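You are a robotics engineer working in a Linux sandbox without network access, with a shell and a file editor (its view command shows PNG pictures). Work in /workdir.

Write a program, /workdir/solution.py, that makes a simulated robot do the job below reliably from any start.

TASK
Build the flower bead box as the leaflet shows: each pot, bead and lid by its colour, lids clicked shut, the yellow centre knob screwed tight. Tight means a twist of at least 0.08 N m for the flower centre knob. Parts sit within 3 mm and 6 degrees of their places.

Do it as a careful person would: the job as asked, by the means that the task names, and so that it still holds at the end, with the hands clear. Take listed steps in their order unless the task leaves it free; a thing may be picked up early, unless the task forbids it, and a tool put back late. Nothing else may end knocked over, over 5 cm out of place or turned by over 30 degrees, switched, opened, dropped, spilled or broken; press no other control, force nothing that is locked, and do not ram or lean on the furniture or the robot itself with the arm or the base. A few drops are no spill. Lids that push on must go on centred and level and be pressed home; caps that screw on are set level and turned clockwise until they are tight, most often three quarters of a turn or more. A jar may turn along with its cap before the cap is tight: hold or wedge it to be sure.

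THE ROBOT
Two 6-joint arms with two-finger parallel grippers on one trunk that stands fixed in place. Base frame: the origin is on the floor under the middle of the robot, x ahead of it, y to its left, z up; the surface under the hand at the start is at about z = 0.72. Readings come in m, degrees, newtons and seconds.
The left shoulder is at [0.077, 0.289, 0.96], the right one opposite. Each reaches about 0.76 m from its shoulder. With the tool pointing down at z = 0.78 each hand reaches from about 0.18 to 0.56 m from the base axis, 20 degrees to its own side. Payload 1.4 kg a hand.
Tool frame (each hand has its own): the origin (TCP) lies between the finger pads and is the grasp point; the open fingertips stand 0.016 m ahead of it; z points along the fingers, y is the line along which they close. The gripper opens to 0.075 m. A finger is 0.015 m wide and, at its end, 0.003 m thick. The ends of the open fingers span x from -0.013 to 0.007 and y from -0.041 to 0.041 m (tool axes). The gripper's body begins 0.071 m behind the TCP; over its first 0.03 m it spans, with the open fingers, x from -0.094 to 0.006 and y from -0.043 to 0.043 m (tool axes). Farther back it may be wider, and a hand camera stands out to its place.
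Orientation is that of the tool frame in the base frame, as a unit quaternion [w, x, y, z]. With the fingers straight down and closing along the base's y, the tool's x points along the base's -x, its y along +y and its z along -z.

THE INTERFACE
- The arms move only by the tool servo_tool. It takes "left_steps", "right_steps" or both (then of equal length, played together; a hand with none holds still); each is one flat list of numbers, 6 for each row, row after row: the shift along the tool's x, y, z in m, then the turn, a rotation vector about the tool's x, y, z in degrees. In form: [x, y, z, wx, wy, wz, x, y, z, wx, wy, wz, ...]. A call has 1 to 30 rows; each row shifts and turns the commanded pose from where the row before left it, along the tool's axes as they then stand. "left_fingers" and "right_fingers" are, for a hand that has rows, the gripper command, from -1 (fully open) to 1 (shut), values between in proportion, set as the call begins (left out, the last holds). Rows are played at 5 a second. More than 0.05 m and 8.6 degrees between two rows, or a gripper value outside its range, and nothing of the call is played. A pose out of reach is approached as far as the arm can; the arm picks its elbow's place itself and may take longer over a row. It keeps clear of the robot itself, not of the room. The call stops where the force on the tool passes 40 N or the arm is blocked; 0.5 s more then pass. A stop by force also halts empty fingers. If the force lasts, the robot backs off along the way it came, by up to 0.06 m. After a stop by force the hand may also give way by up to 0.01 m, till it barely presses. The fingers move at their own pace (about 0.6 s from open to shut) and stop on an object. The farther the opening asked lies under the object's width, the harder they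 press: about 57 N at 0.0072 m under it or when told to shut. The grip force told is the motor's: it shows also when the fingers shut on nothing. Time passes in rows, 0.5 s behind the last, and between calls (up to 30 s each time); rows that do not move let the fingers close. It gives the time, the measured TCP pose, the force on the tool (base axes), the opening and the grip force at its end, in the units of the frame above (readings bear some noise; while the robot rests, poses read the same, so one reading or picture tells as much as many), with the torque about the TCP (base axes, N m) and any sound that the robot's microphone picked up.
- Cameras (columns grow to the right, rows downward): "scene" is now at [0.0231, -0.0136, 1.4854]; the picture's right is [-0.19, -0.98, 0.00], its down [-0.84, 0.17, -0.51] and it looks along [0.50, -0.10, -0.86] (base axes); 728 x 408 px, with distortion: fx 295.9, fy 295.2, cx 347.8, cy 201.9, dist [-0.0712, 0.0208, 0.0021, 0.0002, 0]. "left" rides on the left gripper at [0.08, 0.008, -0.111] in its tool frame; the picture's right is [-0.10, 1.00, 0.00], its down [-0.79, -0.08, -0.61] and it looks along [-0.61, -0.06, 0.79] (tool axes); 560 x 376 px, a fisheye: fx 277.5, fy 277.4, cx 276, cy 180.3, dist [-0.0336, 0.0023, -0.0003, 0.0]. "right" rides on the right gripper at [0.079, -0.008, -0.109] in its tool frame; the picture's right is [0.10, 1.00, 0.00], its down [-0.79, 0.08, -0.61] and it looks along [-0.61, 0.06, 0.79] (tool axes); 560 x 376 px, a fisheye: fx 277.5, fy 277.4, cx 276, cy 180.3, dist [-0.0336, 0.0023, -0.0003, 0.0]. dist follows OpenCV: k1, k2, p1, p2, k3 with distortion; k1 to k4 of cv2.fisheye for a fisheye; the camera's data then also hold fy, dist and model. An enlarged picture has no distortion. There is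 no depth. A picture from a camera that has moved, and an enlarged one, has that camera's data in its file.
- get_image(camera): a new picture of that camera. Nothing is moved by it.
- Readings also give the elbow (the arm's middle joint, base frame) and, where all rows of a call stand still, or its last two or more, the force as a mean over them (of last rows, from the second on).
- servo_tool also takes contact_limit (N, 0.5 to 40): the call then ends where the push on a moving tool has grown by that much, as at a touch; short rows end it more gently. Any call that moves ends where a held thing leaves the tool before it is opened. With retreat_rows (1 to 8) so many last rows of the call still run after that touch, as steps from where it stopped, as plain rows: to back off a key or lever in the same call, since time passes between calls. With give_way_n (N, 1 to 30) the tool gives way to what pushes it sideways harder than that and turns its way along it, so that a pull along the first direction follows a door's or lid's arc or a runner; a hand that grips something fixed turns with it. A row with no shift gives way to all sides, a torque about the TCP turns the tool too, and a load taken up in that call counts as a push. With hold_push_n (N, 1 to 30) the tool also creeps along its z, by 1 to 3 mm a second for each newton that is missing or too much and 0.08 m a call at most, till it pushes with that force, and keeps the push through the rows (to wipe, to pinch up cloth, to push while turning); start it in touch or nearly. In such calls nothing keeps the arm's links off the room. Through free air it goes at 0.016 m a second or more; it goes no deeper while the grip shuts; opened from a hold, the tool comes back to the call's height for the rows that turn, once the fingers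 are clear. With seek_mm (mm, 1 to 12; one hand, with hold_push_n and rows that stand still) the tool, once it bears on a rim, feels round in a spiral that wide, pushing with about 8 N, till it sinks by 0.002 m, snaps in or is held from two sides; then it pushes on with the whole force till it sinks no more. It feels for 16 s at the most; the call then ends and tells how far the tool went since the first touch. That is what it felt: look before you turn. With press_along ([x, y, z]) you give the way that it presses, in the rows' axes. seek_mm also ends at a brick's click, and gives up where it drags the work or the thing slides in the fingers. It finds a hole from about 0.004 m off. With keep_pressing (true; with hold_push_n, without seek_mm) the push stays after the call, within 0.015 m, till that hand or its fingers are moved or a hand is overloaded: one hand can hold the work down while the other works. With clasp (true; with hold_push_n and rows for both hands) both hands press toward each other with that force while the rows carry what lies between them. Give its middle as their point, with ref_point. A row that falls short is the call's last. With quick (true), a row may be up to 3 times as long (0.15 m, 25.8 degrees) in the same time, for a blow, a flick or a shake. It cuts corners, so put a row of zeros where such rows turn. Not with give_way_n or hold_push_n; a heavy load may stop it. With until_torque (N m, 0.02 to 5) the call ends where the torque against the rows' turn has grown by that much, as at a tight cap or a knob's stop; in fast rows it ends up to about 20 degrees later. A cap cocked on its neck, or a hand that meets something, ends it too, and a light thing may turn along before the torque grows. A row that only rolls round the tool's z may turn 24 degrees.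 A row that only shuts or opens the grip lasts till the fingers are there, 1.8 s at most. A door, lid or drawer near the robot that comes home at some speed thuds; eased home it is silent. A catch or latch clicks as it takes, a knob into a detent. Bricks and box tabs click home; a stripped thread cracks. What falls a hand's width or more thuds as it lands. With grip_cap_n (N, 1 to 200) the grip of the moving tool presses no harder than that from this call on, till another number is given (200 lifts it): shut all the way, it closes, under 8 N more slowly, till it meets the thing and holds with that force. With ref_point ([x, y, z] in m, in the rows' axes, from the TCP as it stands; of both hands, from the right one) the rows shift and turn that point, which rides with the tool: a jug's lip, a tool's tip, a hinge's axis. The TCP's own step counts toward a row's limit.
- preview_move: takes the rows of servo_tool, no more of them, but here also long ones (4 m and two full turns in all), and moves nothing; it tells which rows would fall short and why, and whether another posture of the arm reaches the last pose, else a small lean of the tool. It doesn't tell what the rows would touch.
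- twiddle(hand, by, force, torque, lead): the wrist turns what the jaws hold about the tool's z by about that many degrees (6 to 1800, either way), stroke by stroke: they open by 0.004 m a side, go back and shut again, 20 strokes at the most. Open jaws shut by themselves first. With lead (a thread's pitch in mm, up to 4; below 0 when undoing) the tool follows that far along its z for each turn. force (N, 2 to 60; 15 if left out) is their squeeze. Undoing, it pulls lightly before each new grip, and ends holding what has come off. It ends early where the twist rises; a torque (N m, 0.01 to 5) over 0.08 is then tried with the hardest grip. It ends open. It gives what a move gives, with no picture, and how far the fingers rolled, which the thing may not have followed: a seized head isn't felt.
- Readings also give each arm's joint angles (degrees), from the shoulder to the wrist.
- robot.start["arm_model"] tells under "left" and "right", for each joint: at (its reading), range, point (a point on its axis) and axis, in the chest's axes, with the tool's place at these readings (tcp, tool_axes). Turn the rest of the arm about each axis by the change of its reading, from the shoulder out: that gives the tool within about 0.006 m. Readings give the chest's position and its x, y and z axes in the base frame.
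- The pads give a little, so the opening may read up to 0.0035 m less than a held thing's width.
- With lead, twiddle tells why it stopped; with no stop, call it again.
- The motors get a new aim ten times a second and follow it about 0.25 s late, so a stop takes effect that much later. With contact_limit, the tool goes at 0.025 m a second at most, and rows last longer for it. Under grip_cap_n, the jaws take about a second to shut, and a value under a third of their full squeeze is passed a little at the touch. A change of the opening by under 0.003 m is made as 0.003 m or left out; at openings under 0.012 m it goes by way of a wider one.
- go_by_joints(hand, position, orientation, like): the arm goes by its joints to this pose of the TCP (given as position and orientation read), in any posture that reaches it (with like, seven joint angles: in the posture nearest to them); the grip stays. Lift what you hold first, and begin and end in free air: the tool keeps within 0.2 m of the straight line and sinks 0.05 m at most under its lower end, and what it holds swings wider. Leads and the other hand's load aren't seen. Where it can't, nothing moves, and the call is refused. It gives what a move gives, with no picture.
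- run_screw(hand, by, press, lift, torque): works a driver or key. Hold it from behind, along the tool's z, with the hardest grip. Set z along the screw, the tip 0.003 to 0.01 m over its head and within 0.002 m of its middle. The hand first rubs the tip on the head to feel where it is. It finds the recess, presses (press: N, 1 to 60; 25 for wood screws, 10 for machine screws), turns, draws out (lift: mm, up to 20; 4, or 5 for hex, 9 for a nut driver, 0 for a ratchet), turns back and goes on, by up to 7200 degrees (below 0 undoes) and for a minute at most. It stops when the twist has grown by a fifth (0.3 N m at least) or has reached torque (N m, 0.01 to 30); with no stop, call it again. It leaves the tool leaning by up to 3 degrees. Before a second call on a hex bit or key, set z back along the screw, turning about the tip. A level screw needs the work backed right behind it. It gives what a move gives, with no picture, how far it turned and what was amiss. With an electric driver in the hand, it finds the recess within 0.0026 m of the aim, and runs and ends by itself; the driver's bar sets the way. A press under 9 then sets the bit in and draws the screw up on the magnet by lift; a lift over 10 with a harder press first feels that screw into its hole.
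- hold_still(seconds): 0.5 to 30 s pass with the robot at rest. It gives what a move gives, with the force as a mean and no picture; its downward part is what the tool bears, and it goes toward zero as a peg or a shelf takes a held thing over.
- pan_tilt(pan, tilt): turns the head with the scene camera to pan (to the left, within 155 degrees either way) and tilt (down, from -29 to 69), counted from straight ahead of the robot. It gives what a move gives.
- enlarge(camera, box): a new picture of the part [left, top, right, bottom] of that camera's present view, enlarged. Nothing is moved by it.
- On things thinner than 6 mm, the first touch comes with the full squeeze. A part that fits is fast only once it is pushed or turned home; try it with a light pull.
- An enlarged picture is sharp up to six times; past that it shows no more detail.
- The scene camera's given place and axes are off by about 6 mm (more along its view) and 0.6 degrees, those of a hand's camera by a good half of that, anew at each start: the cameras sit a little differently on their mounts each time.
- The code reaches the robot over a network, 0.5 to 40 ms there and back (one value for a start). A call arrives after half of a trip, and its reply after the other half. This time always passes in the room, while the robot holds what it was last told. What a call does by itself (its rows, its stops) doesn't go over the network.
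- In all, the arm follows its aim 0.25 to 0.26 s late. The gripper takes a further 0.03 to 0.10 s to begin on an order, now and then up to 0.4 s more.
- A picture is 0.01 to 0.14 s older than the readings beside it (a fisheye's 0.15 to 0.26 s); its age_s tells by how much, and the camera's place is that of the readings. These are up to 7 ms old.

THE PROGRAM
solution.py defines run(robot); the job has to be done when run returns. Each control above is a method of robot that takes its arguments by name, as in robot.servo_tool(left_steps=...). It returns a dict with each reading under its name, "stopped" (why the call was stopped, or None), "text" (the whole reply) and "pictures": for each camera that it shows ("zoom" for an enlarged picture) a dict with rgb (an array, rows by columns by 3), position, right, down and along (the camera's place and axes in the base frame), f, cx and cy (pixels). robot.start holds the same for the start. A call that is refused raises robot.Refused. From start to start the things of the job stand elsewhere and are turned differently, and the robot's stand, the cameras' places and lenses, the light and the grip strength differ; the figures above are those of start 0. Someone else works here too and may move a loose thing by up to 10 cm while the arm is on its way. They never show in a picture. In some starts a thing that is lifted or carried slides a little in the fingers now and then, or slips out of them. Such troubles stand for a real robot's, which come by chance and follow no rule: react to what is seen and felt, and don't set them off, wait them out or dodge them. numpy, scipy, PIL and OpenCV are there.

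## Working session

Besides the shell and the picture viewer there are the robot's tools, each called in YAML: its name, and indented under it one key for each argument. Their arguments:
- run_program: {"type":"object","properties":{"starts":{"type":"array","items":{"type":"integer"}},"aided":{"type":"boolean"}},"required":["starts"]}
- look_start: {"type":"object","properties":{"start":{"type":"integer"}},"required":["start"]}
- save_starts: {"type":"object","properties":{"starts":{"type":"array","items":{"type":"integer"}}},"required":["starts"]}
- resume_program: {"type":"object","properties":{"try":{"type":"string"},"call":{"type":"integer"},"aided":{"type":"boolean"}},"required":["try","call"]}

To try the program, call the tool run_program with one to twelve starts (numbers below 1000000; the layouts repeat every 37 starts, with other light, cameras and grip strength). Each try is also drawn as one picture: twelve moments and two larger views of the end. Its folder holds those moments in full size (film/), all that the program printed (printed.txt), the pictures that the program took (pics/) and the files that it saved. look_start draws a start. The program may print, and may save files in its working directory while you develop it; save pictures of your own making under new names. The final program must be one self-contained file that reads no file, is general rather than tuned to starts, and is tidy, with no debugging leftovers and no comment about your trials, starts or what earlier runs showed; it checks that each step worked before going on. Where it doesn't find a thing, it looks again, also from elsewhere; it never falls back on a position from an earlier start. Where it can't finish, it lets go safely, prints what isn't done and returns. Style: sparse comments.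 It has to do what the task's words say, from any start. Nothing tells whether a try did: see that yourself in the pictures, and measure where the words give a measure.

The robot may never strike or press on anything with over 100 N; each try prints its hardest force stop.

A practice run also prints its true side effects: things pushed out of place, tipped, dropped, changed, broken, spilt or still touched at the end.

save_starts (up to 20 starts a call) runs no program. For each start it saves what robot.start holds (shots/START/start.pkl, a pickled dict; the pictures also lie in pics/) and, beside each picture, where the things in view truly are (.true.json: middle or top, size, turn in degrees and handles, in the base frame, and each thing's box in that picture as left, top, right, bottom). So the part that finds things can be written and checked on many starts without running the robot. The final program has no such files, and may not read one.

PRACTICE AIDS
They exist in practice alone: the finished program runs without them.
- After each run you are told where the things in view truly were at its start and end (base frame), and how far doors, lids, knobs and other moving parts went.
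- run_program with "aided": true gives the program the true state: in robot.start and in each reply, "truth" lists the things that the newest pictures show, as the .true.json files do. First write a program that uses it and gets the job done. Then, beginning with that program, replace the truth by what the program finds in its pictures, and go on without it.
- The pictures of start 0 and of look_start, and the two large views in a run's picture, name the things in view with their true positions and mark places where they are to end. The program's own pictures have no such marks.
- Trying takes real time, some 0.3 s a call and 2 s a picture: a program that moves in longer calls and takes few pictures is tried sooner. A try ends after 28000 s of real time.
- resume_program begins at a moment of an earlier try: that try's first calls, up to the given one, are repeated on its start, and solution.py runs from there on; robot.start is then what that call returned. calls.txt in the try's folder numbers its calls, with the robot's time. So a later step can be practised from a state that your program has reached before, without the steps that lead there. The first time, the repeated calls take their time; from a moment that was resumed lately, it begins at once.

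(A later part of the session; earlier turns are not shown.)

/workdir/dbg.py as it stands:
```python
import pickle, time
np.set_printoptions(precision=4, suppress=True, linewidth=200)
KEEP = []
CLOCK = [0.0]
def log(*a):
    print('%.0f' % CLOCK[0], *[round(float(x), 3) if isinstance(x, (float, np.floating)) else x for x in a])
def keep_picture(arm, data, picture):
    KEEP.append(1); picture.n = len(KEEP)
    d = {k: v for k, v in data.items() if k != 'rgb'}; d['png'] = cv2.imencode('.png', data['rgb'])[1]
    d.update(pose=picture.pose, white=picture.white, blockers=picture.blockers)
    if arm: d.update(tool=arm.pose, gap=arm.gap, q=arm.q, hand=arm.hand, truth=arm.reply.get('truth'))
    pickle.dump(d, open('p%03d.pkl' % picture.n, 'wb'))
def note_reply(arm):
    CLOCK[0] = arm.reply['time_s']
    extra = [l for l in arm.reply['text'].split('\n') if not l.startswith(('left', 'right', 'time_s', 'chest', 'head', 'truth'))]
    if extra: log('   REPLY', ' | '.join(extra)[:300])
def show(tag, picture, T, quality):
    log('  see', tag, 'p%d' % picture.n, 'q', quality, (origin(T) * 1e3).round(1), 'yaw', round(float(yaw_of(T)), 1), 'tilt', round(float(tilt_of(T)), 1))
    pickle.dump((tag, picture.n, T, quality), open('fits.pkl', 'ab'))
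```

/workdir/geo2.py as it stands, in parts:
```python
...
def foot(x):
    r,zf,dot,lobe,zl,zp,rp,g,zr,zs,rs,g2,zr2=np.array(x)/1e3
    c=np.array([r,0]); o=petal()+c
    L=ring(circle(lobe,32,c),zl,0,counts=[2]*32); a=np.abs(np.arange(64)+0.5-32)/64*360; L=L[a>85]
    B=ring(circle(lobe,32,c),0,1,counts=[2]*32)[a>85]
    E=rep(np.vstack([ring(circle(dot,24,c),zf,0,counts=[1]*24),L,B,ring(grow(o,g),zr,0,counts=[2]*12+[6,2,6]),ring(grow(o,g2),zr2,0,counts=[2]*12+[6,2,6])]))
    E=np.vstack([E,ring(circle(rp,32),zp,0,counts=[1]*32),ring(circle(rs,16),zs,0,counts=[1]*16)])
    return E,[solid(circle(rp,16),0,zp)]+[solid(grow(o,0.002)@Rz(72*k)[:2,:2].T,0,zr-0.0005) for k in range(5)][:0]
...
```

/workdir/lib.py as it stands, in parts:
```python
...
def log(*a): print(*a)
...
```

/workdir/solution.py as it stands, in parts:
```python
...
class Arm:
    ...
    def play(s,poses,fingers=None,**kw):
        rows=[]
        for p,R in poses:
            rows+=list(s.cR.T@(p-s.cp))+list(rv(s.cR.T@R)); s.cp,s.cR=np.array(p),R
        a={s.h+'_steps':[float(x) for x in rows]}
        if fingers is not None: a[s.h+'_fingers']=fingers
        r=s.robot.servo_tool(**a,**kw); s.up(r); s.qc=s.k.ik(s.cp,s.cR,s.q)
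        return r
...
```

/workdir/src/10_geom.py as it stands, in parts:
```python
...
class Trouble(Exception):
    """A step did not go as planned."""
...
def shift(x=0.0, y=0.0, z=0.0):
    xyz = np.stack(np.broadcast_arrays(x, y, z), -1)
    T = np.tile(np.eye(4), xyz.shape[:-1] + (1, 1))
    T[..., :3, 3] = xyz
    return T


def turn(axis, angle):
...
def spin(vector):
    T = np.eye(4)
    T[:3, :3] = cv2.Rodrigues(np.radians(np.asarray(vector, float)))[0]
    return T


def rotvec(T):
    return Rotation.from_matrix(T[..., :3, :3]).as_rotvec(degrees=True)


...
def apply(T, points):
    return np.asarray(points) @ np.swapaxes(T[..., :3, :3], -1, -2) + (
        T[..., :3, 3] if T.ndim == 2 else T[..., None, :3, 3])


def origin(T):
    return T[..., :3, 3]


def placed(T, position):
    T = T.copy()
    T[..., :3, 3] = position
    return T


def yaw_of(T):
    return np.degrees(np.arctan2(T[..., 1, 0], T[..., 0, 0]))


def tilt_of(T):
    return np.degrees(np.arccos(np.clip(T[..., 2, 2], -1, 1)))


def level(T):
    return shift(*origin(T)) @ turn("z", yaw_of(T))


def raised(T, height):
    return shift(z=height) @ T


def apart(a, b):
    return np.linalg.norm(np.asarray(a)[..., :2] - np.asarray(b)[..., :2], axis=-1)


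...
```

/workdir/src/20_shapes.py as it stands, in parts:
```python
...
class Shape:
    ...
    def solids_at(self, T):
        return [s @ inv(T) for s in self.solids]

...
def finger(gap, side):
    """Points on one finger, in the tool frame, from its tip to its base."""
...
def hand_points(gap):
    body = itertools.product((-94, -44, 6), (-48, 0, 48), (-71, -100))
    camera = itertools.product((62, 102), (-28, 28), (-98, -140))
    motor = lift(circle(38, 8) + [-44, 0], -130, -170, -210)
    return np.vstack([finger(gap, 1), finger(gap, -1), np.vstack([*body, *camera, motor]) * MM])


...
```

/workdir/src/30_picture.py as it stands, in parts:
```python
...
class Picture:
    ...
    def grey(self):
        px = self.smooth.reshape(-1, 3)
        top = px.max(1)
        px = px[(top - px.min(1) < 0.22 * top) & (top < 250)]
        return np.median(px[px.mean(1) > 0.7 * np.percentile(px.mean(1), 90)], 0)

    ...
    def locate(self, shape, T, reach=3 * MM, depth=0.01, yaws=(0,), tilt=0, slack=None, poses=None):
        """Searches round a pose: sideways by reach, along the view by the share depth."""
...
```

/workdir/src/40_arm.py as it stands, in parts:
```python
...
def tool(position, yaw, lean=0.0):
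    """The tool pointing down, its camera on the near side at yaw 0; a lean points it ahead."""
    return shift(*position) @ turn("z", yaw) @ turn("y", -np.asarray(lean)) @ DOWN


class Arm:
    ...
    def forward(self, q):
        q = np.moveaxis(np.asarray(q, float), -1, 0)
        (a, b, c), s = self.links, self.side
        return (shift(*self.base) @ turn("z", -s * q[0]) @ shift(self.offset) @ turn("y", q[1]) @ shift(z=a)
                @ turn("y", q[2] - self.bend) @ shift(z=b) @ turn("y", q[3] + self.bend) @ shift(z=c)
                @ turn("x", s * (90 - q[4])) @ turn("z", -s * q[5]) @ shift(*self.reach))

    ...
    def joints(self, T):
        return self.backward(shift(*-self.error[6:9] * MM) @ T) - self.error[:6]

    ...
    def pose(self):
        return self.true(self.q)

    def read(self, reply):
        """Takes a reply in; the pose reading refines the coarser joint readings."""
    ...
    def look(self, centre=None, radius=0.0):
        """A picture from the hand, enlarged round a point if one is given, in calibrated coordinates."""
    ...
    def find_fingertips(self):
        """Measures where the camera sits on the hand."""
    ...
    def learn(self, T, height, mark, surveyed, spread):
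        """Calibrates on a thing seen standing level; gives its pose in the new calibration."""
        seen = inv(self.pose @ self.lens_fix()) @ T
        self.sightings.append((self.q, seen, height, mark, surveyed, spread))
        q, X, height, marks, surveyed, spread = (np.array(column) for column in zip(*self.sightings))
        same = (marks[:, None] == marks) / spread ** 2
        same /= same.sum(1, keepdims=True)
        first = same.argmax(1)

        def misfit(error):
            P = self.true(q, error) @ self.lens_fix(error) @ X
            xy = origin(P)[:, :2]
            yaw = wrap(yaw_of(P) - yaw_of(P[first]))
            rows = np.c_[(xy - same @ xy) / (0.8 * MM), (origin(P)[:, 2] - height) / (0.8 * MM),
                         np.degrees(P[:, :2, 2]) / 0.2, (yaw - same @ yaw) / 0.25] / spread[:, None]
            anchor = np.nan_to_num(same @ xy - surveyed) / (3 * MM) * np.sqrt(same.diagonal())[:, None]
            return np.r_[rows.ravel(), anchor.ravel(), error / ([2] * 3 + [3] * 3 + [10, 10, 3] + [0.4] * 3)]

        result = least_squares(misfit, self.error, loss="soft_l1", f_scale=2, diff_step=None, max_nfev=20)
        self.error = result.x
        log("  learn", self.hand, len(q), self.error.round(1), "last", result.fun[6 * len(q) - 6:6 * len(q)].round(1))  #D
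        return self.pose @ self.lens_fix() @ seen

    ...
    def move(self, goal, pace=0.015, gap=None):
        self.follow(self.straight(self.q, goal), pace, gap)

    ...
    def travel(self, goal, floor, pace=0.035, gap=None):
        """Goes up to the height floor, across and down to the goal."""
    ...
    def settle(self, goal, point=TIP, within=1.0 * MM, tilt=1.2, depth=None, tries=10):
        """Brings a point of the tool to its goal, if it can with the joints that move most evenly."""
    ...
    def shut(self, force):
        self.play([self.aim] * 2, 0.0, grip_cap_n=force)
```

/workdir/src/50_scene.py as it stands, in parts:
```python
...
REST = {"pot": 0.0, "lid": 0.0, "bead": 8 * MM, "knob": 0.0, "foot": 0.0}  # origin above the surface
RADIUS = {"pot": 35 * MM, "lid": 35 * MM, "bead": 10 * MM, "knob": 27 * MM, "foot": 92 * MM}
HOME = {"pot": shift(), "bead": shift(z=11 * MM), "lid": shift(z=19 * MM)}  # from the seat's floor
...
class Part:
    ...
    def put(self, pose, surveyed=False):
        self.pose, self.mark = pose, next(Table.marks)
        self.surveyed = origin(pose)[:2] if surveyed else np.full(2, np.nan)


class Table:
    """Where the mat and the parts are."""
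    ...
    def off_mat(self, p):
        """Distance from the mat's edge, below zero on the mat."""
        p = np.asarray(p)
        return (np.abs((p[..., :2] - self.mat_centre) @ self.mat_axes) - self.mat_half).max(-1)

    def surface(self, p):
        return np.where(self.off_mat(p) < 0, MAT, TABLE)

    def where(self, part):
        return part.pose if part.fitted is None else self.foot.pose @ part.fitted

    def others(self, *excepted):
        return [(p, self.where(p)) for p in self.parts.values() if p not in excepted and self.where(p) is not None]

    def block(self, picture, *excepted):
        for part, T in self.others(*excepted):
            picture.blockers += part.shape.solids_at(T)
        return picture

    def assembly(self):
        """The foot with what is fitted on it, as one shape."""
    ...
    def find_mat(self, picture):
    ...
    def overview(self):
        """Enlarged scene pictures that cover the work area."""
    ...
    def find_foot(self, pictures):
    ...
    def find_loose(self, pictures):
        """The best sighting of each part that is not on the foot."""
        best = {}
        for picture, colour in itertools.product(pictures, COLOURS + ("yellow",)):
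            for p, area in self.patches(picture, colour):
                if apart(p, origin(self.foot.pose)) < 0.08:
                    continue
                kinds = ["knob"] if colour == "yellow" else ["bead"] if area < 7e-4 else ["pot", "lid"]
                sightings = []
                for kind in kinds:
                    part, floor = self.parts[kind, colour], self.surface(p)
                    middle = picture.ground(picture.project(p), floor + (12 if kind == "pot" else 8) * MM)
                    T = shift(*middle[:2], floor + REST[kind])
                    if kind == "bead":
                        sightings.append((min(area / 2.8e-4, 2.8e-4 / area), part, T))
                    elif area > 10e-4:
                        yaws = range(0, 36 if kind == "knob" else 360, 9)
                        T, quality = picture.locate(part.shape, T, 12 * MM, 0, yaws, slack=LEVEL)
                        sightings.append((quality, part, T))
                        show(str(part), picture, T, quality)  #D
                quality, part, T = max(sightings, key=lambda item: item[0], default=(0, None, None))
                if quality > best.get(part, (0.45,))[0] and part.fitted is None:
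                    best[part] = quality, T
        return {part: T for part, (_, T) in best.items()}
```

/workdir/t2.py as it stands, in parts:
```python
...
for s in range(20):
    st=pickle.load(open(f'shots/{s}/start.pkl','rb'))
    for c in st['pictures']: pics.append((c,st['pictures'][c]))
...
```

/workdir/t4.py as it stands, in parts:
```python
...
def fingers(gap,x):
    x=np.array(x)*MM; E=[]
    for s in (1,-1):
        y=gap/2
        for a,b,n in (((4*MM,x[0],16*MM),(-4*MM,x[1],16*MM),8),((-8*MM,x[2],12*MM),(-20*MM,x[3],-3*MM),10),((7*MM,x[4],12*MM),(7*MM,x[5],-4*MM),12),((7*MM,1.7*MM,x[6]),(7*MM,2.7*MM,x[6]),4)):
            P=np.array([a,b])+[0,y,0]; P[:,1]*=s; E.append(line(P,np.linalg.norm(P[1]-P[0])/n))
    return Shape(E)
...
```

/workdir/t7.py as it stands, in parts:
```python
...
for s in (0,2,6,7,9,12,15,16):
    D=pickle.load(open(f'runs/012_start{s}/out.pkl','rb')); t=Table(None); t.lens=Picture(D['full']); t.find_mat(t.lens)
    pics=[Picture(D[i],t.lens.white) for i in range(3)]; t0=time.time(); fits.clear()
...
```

```bash
cd /workdir; python3 - <<'E'
s=open('src/50_scene.py').read()
s=s.replace('''                        show(str(part), picture, T, quality)  #D
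                quality, part, T = max(sightings, key=lambda item: item[0], default=(0, None, None))
''','''                        show(str(part), picture, T, quality)  #D
                        if quality > 0.76:
                            break
                quality, part, T = max(sightings, key=lambda item: item[0], default=(0, None, None))
''')
s=s.replace("picture.blockers += part.shape.solids_at(T)\n","picture.blockers += [b @ inv(T) for b in part.shape.solids or part.shape.bodies]\n")
open('src/50_scene.py','w').write(s)
E
cat > src/60_plan.py <<'E'
# ---------------------------------------------------------------- grips and routes

LEANS = (-28, -14, 0, 12, 24, 35)
CARRY = 0.787  # what is carried stays above this height


class Grips:
    """Ways to hold a kind of part: tool poses in the part's frame."""

    def __init__(self, ways, height, lowest, leans=LEANS):
        rows = [(*way, lean) for way in ways for lean in leans]
        self.yaw, x, self.width, self.cost, self.lean = np.array(rows).T
        poses = tool((x, 0, height), self.yaw, self.lean) @ shift(0.5 * MM)
        bottom = apply(poses, finger(0, 1))[..., 2].min(1)
        self.poses = poses @ shift(z=(bottom - lowest) / np.cos(np.radians(self.lean)))
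        self.gap = np.minimum(self.width + 18 * MM, OPEN)
        self.points = np.array([hand_points(g) for g in self.gap])


def round_ways(width, step, first=0):
    return [(a, 0, width, 0) for a in np.arange(first, 360, step)]


GRIPS = {
    "pot": Grips([(side + a, 0, 46 * MM, abs(a) / 30) for side in (0, 180) for a in (-27, -10.5, 0, 10.5, 27)]
                 + [(a, -6 * MM, 58 * MM, 1.5) for a in (-90, 90)], 17 * MM, 10.5 * MM),
    "lid": Grips(round_ways(14 * MM, 45, 22.5), 16 * MM, 10 * MM),
    "bead": Grips(round_ways(18.7 * MM, 15), 0, -6 * MM),
    "knob": Grips(round_ways(30 * MM, 18), 11 * MM, 5 * MM),
    "foot": Grips(round_ways(24 * MM, 15), 30 * MM, 22 * MM),
}


class Planner:
    def __init__(self, table, arms):
        self.table, self.arms = table, arms

    def effort(self, arm, poses, points, excepted=None):
        """How awkward each tool pose is; infinite where it is out of reach or hits something."""
        q = arm.joints(poses)
        above = arm.joints(raised(poses, np.maximum(0.825 - poses[..., 2, 3], 0.045)))
        room = np.minimum(arm.room(q), arm.room(above) + 3)
        cost = np.where(room > 5, (np.maximum(24 - room, 0) / 9) ** 2 + ((180 - tilt_of(poses)) / 20) ** 2, np.inf)
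        ok = np.isfinite(cost)
        if not ok.any():
            return cost
        points = np.broadcast_to(points, cost.shape + points.shape[-2:])[ok]
        hand = apply(poses[ok], points)
        both = np.concatenate([hand, apply(arm.forward(q[ok]), points)], 1)
        clear = np.maximum(both[..., 0] - PLATE[0], both[..., 2] - PLATE[1]).min(1) + 2 * MM
        clear = np.minimum(clear, self.table.back - 0.012 - hand[..., 0].max(1))
        if excepted is not None:
            floor = np.where(self.table.off_mat(hand) < 2 * MM, MAT, TABLE)
            spare = np.where(points[..., 2] > 0, 9 * MM, -5 * MM)
            clear = np.minimum(clear, np.where(hand[..., 2] - floor > 0, hand[..., 2] - floor + spare, -1).min(1))
            for part, T in self.table.others(*excepted):
                near = (apart(hand, origin(T)) < RADIUS[part.kind] + 0.015) & (hand[..., 2] < T[2, 3] + 0.065)
                distance = np.ones(near.shape)
                distance[near] = part.shape.distance(T, hand[near])
                clear = np.minimum(clear, distance.min(1))
        cost[ok] += np.where(clear > 2 * MM, (np.maximum(10 * MM - clear, 0) / (4 * MM)) ** 2, np.inf)
        return cost

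    def holding(self, arm, part, poses, check=True):
        """The effort for each of the part's poses and each grip."""
        grips = GRIPS[part.kind]
        return grips.cost / 2 + self.effort(arm, np.reshape(poses, (-1, 1, 4, 4)) @ grips.poses, grips.points,
                                            [part] if check else None)

    def free_spots(self, part, avoid=None):
        """Level places with room round them, for each arm the handiest first."""
        table = self.table
        grid = np.stack(np.meshgrid(np.arange(0.25, 0.52, 0.015), np.arange(-0.45, 0.451, 0.015)), -1).reshape(-1, 2)
        room = np.full(len(grid), 0.06)
        for other, T in table.others(part) + ([(table.foot, avoid)] if avoid is not None else []):
            room = np.minimum(room, apart(grid, origin(T)) - RADIUS[other.kind] - RADIUS[part.kind])
        ok = (np.abs(table.off_mat(grid)) > RADIUS[part.kind] + 0.018) & (room > 0.025)
        ok &= np.abs(grid[:, 1] - table.mat_centre[1]) < 0.5
        spots = []
        for arm in self.arms:
            cost = np.where(ok, np.abs(apart(grid, arm.base) - 0.35) + 0.25 * apart(grid, origin(part.pose))
                            + 2 * (0.06 - room) + np.maximum(0.28 - grid[:, 0], 0), np.inf)
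            for _ in range(3):
                if np.isfinite(cost.min()):
                    p = grid[cost.argmin()]
                    spots.append(shift(*p, table.surface(p) + REST[part.kind]))
                    cost[apart(grid, p) < 0.06] = np.inf
        return spots

    def route(self, part, goals, fine=True, avoid=None):
        """The next leg: (arm, grip, pose to bring the part to, whether that is a goal)."""
        grips = GRIPS[part.kind]
        strict = np.zeros(len(grips.lean))
        if fine:
            strict = np.where(grips.lean == 0, 0, np.inf) if part.kind == "knob" else (grips.lean > 12) * 3.0
        take = [self.holding(arm, part, level(part.pose))[0] for arm in self.arms]
        give = [self.holding(arm, part, goals) + strict for arm in self.arms]
        best = np.inf, None
        for arm, a, b in zip(self.arms, take, give):
            goal, grip = np.unravel_index((a + b).argmin(), b.shape)
            best = min(best, ((a + b).min(), (arm, grip, goals[goal], True)), key=lambda item: item[0])
        if best[0] > 4:
            yaws = turn("z", np.arange(0, 360, 15 if part.kind in ("pot", "lid") else 60))
            for spot in self.free_spots(part, avoid):
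                stage = [self.holding(arm, part, spot @ yaws, False) for arm in self.arms]
                onward = np.min([(s + g.min(0)).min(1) for s, g in zip(stage, give)], 0)
                for arm, a, s in zip(self.arms, take, stage):
                    total = 3 + a + s + onward[:, None]
                    i, grip = np.unravel_index(total.argmin(), total.shape)
                    best = min(best, (total.min(), (arm, grip, spot @ yaws[i], False)), key=lambda item: item[0])
        if not np.isfinite(best[0]):
            raise Trouble("no way to bring the %s" % part)
        log("route", part, best[0], best[1][0].hand, "grip", grips.yaw[best[1][1]], grips.lean[best[1][1]], origin(best[1][2]), yaw_of(best[1][2]), best[1][3])  #D
        return best[1]

    def views(self, arm, point, ways):
        """Tool poses from which the hand camera sees a point; for each roll the nearest lean that works."""
        ahead = np.degrees(np.arctan2(*(point - arm.base)[1::-1]))
        sight = origin(arm.lens_mount) + np.array([-0.42, 0, 0.91]) * 0.26
        found = []
        for roll, wish in ways:
            leans = np.array(sorted(range(-25, 41, 5), key=lambda lean: abs(lean - wish)))
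            poses = tool(point, ahead + roll, leans) @ shift(*-sight)
            poses = raised(poses, np.maximum(0.835 - poses[:, 2, 3], 0))
            good = np.isfinite(self.effort(arm, poses, hand_points(OPEN))) & (arm.room(arm.joints(poses)) > 10)
            found += list(poses[good][:1])
        return found
E
cat > src/70_job.py <<'E'
# ---------------------------------------------------------------- the job

SQUEEZE = {"pot": 25, "lid": 35, "bead": 20, "knob": 30, "foot": 45}
SPREAD = {"foot": 1.0, "pot": 2.0, "lid": 3.0, "knob": 3.0}  # how roughly a sighting calibrates


class Job:
    def __init__(self, robot):
        self.robot = robot
        self.arms = [Arm(robot, "left"), Arm(robot, "right")]
        self.table = Table(robot)
        self.plan = Planner(self.table, self.arms)
        self.foot = self.table.foot
        self.site = None

    # ---- looking

    def park(self, arm):
        spot = tool((0.26, 0.49 * arm.side, 0.97), 43 * arm.side)
        if np.linalg.norm(origin(arm.pose) - origin(spot)) > 0.04:
            arm.travel(spot, 0.86)

    def use(self, arm):
        for other in self.arms:
            if other is not arm:
                self.park(other)

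    def survey(self):
        for arm in self.arms:
            self.park(arm)
        pictures = self.table.overview()
        if not self.table.find_foot(pictures):
            raise Trouble("the foot is not in view")
        found = self.table.find_loose(pictures)
        for part in self.table.parts.values():
            if part in found:
                part.put(found[part], True)
            elif part is not self.foot and part.fitted is None:
                part.pose = None

    def scan(self, arm, x, y):
        """Looks for missing parts with a hand camera, as where the plate hides the table."""
        self.use(arm)
        arm.travel(tool((x, y, 0.905), 0, -25), 0.86, gap=OPEN)
        self.pause(arm)
        picture = arm.look()
        arm.white = picture.white = picture.grey()
        for part, T in self.table.find_loose([picture]).items():
            if part.pose is None:
                part.put(T)

    def pause(self, arm):
        arm.play([arm.q])

    def calibrate(self, arm, ways):
        self.use(arm)
        seen = 0
        for view in self.plan.views(arm, origin(self.foot.pose), ways):
            arm.travel(view, 0.835, gap=OPEN)
            self.pause(arm)
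            rough = len(arm.sightings) < 3
            picture = self.table.block(arm.look(origin(self.foot.pose), 0.115), self.foot)
            T, quality = picture.locate(self.foot.shape, self.foot.pose, 0.035 if rough else 0.015,
                                        0.09 if rough else 0.04, (-5, 0, 5) if rough else (-2, 2), 3.5 * rough)
            show("calibration", picture, T, quality)  #D
            if quality > 0.62:
                self.foot.pose = self.learn(arm, self.foot, T)
                seen += 1
        if seen < 2:
            raise Trouble("the %s hand does not see the foot" % arm.hand)

    def learn(self, arm, part, T):
        height = float(self.table.surface(origin(T)))
        if part.kind in SPREAD and (len(arm.sightings) < 3 or abs(T[2, 3] - height) < 6 * MM and tilt_of(T) < 5):
            return arm.learn(T, height, part.mark, part.surveyed, SPREAD[part.kind])
        return T

    def sight(self, arm, part, near=False):
        """Measures a loose part with the hand camera."""
        reach = 5 * MM if near else 18 * MM
        picture = self.table.block(arm.look(origin(part.pose), RADIUS[part.kind] + reach), part)
        if part.kind == "bead":
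            T, quality = self.find_bead(picture, part, reach)
        else:
            yaws = range(0, 36, 6) if part.kind == "knob" and not near else (-4, 0, 4)
            T, quality = picture.locate(part.shape, part.pose, reach, 0.015 if near else 0.04, yaws)
        show(str(part), picture, T, quality)  #D
        if quality < 0.6:
            raise Trouble("the %s is not where it was" % part)
        if apart(origin(T), origin(part.pose)) > 12 * MM:
            part.put(T)
        part.pose = T if near else self.learn(arm, part, T)

    def find_bead(self, picture, part, reach):
        best = picture.locate(part.shape, part.pose, reach, 0.04, slack=(0.02, 0.02, 0.02, 20, 20, 20))
        if best[1] < 0.8:
            poses = [np.eye(4)] + [turn("z", a) @ turn("y", b) for b in (30, 60, 90) for a in range(0, 360, 20)]
            found = picture.locate(part.shape, part.pose, reach, 0.04, slack=(0.02, 0.02, 0.02, 20, 20, 20), poses=poses)
            best = max(best, found, key=lambda item: item[1])
        return best

    def check_grip(self, arm, part, picture=None):
        """Measures how the part sits in the fingers."""
        if arm.gap < 8 * MM:
            raise Trouble("the %s has left the fingers" % part)
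        guess = arm.pose @ arm.held
        picture = picture or arm.look(origin(guess), RADIUS[part.kind] + 6 * MM)
        T, quality = picture.locate(part.shape, guess, 3 * MM, 0.01)
        if quality < 0.75:
            found = picture.locate(part.shape, guess, 10 * MM, 0.04, (-8, 0, 8), 8, (0.02, 0.02, 0.02, 20, 20, 20))
            T, quality = max((T, quality), found, key=lambda item: item[1])
        show("held %s" % part, picture, T, quality)  #D
        if quality < 0.55:
            raise Trouble("the %s is not seen in the fingers" % part)
        log("  in hand moved", origin(inv(guess) @ T) * 1e3, rotvec(inv(guess) @ T).round(1), "gap", arm.gap * 1e3)  #D
        arm.held = inv(arm.pose) @ T

    def gauge(self, arm, part=None, near=None):
        """Measures the foot, and the part held over it, in one picture."""
        near = origin(arm.pose) if near is None else near
        picture = arm.look(0.6 * near + 0.4 * origin(self.foot.pose), 68 * MM)
        if part is not None:
            self.check_grip(arm, part, picture)
            picture.blockers += [b @ inv(arm.pose @ arm.held) for b in part.shape.bodies]
        shape = self.table.assembly()
        T, quality = picture.locate(shape, self.foot.pose, 8 * MM, 0.015, (-2, 0, 2))
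        if quality < 0.6:
            T, quality = picture.locate(shape, self.foot.pose, 25 * MM, 0.03, range(-9, 10, 3))
        show("foot", picture, T, quality)  #D
        if quality < 0.55:
            raise Trouble("the foot is not where it was")
        self.foot.pose = T
        return picture

    # ---- handling

    def floor(self, arm, part=None):
        if part is None:
            return CARRY + 0.025
        return CARRY + arm.pose[2, 3] - apply(arm.pose @ arm.held, part.shape.corners)[:, 2].min()

    def pick(self, arm, part, grip):
        grips = GRIPS[part.kind]
        self.use(arm)
        planned = level(part.pose) @ grips.poses[grip]
        arm.travel(raised(planned, 0.05), self.floor(arm), gap=grips.gap[grip])
        self.pause(arm)
        heading = yaw_of(part.pose)
        for height in (0.05, 5 * MM):
            self.sight(arm, part, height < 0.05)
            frame = level(part.pose)
            if part.kind in ("bead", "knob"):
                frame = shift(*origin(frame)) @ turn("z", heading)
            goal = frame @ grips.poses[grip]
            if height == 0.05:
                arm.move(raised(goal, 0.028))
                arm.settle(raised(goal, 0.028), within=3 * MM, tilt=2, tries=3)
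                arm.move(raised(goal, 5 * MM), 0.01)
                arm.settle(raised(goal, 4 * MM), within=2.5 * MM, tilt=2, tries=3)
        arm.settle(goal, within=1.2 * MM, tilt=1.5, tries=6)
        arm.held = inv(arm.pose) @ part.pose
        arm.held[1, 3] = (inv(grips.poses[grip]))[1, 3]
        arm.shut(SQUEEZE[part.kind])
        part.put(part.pose)
        if abs(arm.gap - grips.width[grip]) > 5 * MM:
            raise Trouble("the fingers did not close on the %s" % part)
        arm.move(raised(arm.pose, 0.022), 0.008)
        self.check_grip(arm, part)

    def release(self, arm, part):
        part.put(arm.pose @ arm.held)
        arm.play([arm.aim], min(arm.gap + 12 * MM, OPEN))
        arm.held = None
        arm.move(raised(arm.pose, 0.04), 0.01)

    def upright(self, arm, part, target):
        """The tool pose that puts the held part at a pose; a round part keeps its own turn."""
        if part.kind in ("bead", "knob"):
            now = arm.pose @ arm.held
            axis = now[:3, 2] * np.sign(now[2, 2])
            held = inv(arm.pose) @ placed(spin(np.degrees(np.cross(UP, axis))), origin(now))
            return target @ turn("z", yaw_of(arm.pose) - self.grip_yaw) @ inv(held)
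        return target @ inv(arm.held)

    def set_down(self, arm, part, target):
        goal = target @ inv(arm.held)
        arm.travel(raised(goal, 0.025), self.floor(arm, part), 0.022)
        self.check_grip(arm, part)
        goal = target @ inv(arm.held)
        arm.move(raised(goal, 6 * MM), 0.008)
        arm.settle(raised(goal, 3 * MM), origin(arm.held), 3 * MM, 1.0, 1 * MM, 5)
        arm.move(raised(arm.pose, goal[2, 3] - arm.pose[2, 3] - 1.5 * MM), 0.003)
        log("  down", (origin(arm.pose @ arm.held) - origin(target)) * 1e3)  #D
        self.release(arm, part)

    def line_up(self, arm, part, home, entry):
        """Brings the held part to hang just over its place on the foot."""
        def goal(height):
            return raised(self.foot.pose @ home, height) @ inv(arm.held)

        arm.travel(goal(entry + 0.022), self.floor(arm, part), 0.022)
        self.pause(arm)
        self.gauge(arm, part)
        point = apply(arm.held, [0, 0, -REST[part.kind]])
        arm.move(goal(entry + 8 * MM), 0.008)
        for _ in range(6):
            arm.settle(goal(entry + 2.5 * MM), point, 0.4 * MM, 1.2, 0.8 * MM, 12)
            self.gauge(arm, part)
            point = apply(arm.held, [0, 0, -REST[part.kind]])
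            miss = apply(goal(entry + 2.5 * MM), point) - apply(arm.pose, point)
            log("  miss", miss * 1e3, rotvec(goal(0) @ inv(arm.pose)).round(1))  #D
            if np.hypot(*miss[:2]) < 0.6 * MM and abs(miss[2]) < 1.5 * MM:
                return goal(0), point
        raise Trouble("the %s does not line up" % part)

    def sink(self, arm, goal, point, start, end):
        """Goes down in short steps, keeping in line; gives the height reached."""
        friction = arm.stick.copy()
        for height in np.linspace(start, end, int((start - end) / (2.5 * MM)) + 2)[1:]:
            arm.settle(raised(goal, height), point, 0.6 * MM, 2.0, 1.0 * MM, 3)
        arm.stick = friction
        miss = apply(arm.pose, point) - apply(goal, point)
        log("  sunk", miss * 1e3)  #D
        return miss[2]

    def bring(self, part, goals, fine):
        """Takes a part, by way of a free spot if need be; gives the arm that holds it and its goal."""
        for _ in range(4):
            arm, grip, target, final = self.plan.route(part, goals(), fine, self.site)
            heading = yaw_of(part.pose)
            self.pick(arm, part, grip)
            if part.kind in ("bead", "knob"):
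                now = arm.pose @ arm.held
                axis = now[:3, 2] * np.sign(now[2, 2])
                arm.held = inv(arm.pose) @ shift(*origin(now)) @ spin(np.degrees(np.cross(UP, axis))) @ turn("z", heading)
            if final:
                return arm, target
            self.set_down(arm, part, target)
        raise Trouble("the %s does not come within reach" % part)

    # ---- the steps

    def prepare(self):
        self.survey()
        for arm in self.arms:
            self.scan(arm, 0.29, 0.13 * arm.side)
            if not arm.find_fingertips():
                raise Trouble("the fingertips are not seen")
            self.calibrate(arm, ((0, 10), (45, 15), (90, 0), (0, 30), (-45, 5), (-85, 10)))

    def place_foot(self):
        table = self.table
        x = min(0.33, table.front - 0.094)
        loose = [p for p, _ in table.others(self.foot)]

        def blockers(y):
            return [p for p in loose if apart(origin(p.pose), (x, y)) < 0.112 + RADIUS[p.kind]]

        y = min(np.arange(-0.03, 0.031, 0.01), key=lambda y: len(blockers(y)) + 20 * abs(y))
        self.site = shift(x, y, TABLE)
        for part in blockers(y):
            spots = np.array(self.plan.free_spots(part, self.site))
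            arm, target = self.bring(part, lambda: (spots[:, None] @ turn("z", np.arange(0, 360, 60))).reshape(-1, 4, 4), False)
            self.set_down(arm, part, target)
        yaw = 36 + 72 * np.floor(yaw_of(self.foot.pose) / 72) + np.array([0, -72])
        arm, target = self.bring(self.foot, lambda: self.site @ turn("z", yaw), False)
        self.set_down(arm, self.foot, target)
        self.site = None
        self.survey()
        for arm in self.arms[::-1]:
            self.calibrate(arm, ((80, 0), (0, -10), (-80, 0)))

    def fit_pot(self, part):
        home = SEATS[part.colour]
        arm, _ = self.bring(part, lambda: (self.foot.pose @ home)[None], True)
        goal, point = self.line_up(arm, part, home, 6.5 * MM)
        self.sink(arm, goal, point, 9 * MM, 0.5 * MM)
        self.release(arm, part)
        self.inspect(arm, part, home)

    def inspect(self, arm, part, home):
        self.pause(arm)
        part.fitted = home
        picture = self.gauge(arm, near=origin(self.foot.pose @ home))
        T, quality = picture.locate(part.shape, self.foot.pose @ home, 5 * MM, 0.03)
        show("fitted %s" % part, picture, T, quality)  #D
        off = inv(self.foot.pose @ home) @ T
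        log("FITTED", part, (origin(off) * 1e3).round(2), rotvec(off).round(1))  #D

    def fit_bead(self, part):
        home = SEATS[part.colour] @ HOME["bead"]
        arm, target = self.bring(part, lambda: self.foot.pose @ home @ turn("z", np.arange(0, 360, 15)), True)
        home = inv(self.foot.pose) @ target
        goal, point = self.line_up(arm, part, home, 20 * MM)
        self.sink(arm, goal, point, 22.5 * MM, 12 * MM)
        self.release(arm, part)
        self.inspect(arm, part, home)


def run(robot):
    job = Job(robot)
    job.prepare()
E
cat >> dbg.py <<'E'
import traceback, os
class Counted:
    def __init__(s, robot): s.r = robot; s.n = 0; s.start = robot.start; s.Refused = robot.Refused
    def __getattr__(s, name):
        f = getattr(s.r, name)
        def g(**k):
            s.n += 1
            return f(**k)
        return g
def checkpoint(job, tag):
    skip = ('robot', 'parts', 'foot', 'knob', 'shape', 'lens', 'arms', 'table', 'plan')
    own = lambda o: {k: v for k, v in vars(o).items() if k not in skip}
    pickle.dump(dict(job=own(job), arms=[own(a) for a in job.arms], table=own(job.table), parts={k: own(p) for k, p in job.table.parts.items()},
                     lens=vars(job.table.lens), start=job.robot.start, n=job.robot.n, mark=next(Table.marks)), open('ck_%s.pkl' % tag, 'wb'))
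    log('CHECKPOINT', tag, 'call', job.robot.n)
def restore(robot, path):
    d = pickle.load(open(path, 'rb')); robot.start = d['start']; robot.n = d['n']; job = Job(robot); vars(job).update(d['job']); vars(job.table).update(d['table'])
    job.table.lens = Picture.__new__(Picture); vars(job.table.lens).update(d['lens']); Table.marks = itertools.count(d['mark'])
    for a, v in zip(job.arms, d['arms']): vars(a).update(v)
    for k, v in d['parts'].items(): vars(job.table.parts[k]).update(v)
    return job
E
cat > build.py <<'E'
import glob,sys
src='\n\n'.join(open(f).read() for f in sorted(glob.glob('/workdir/src/*.py')))
if len(sys.argv)>1 and sys.argv[1]=='final':
    src=''.join(l for l in src.splitlines(True) if not l.rstrip().endswith('#D'))
else:
    src+='\n\n'+open('/workdir/dbg.py').read()+(open(sys.argv[1]).read() if len(sys.argv)>1 else '')
open('/workdir/solution.py','w').write(src); compile(src,'s','exec'); print(len(src.splitlines()),'lines')
E
cat > drv1.py <<'E'
def run(robot):
    robot=Counted(robot); job=Job(robot)
    try:
        job.prepare(); checkpoint(job,'prep')
        job.place_foot(); checkpoint(job,'foot')
        for c in COLOURS: job.fit_pot(job.table.parts['pot',c]); checkpoint(job,'pot'+c)
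        for c in COLOURS: job.fit_bead(job.table.parts['bead',c]); checkpoint(job,'bead'+c)
    except Exception: print(traceback.format_exc()[-700:])
    print('\n'*1500)
E
python3 build.py drv1.py; cat > t8.py <<'E'
from lib import *
import lib
lib.show=lambda *a:0
class Rb: pass
for s in (6,9):
    rb=Rb(); rb.start=pickle.load(open(f'shots/{s}/start.pkl','rb')); job=Job(rb); t=job.table
    D=pickle.load(open(f'runs/012_start{s}/out.pkl','rb')); t.lens=Picture(D['full']); t.find_mat(t.lens)
    pics=[Picture(D[i],t.lens.white) for i in range(3)]; t.find_foot(pics)
    for p,T in t.find_loose(pics).items(): p.put(T)
    for a in job.arms: print(len(job.plan.views(a,origin(t.foot.pose),((0, 10), (45, 15), (90, 0), (0, 30), (-45, 5), (-85, 10)))))
    site=shift(min(0.33,t.front-0.094),0,TABLE); t0=time.time()
    T=job.plan.route(t.foot,site@turn('z',np.array([36,-36])),False)[2]; t.foot.pose=T
    for k in ('pot','bead','lid'):
        for c in COLOURS:
            p=t.parts[k,c]
            if p.pose is None: continue
            home=SEATS[c]@HOME[k]; G=T@home@turn('z',np.arange(0,360,15) if k=='bead' else np.zeros(1))
            for i in range(3):
                r=job.plan.route(p,G); p.pose=r[2]
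                if r[3]: break
            p.fitted=home
    print(time.time()-t0)
E
python3 t8.py
```

```text
1354 lines
4
4
route pink foot 2.88 right grip 0.0 24.0 [0.33 0.   0.72] 36.0 True
route red pot 7.770625000000025 left grip 0.0 24.0 [0.4   0.285 0.72 ] 0.0 False
route red pot 1.8906250000000258 left grip 0.0 0.0 [0.3777 0.0347 0.731 ] 36.0 True
route purple pot 4.260626992963303 left grip 207.0 -14.0 [0.3118 0.0561 0.731 ] 108.0 True
route blue pot 11.015625000000025 left grip 0.0 35.0 [ 0.34  -0.195  0.72 ] -105.0 False
route blue pot 1.8906250000000258 right grip 180.0 0.0 [0.271 0.    0.731] 180.0 True
route teal pot 3.311141422539138 left grip -27.0 0.0 [ 0.3118 -0.0561  0.731 ] -108.00000000000001 True
route orange pot 2.309006244229915 left grip 0.0 0.0 [ 0.3777 -0.0347  0.731 ] -36.000000000000014 TrueTraceback (most recent call last):
  File "/workdir/t8.py", line 19, in <module>
    r=job.plan.route(p,G); p.pose=r[2]
  File "/workdir/src/60_plan.py", line 112, in route
    raise Trouble("no way to bring the %s" % part)
lib.Trouble: no way to bring the red bead
```

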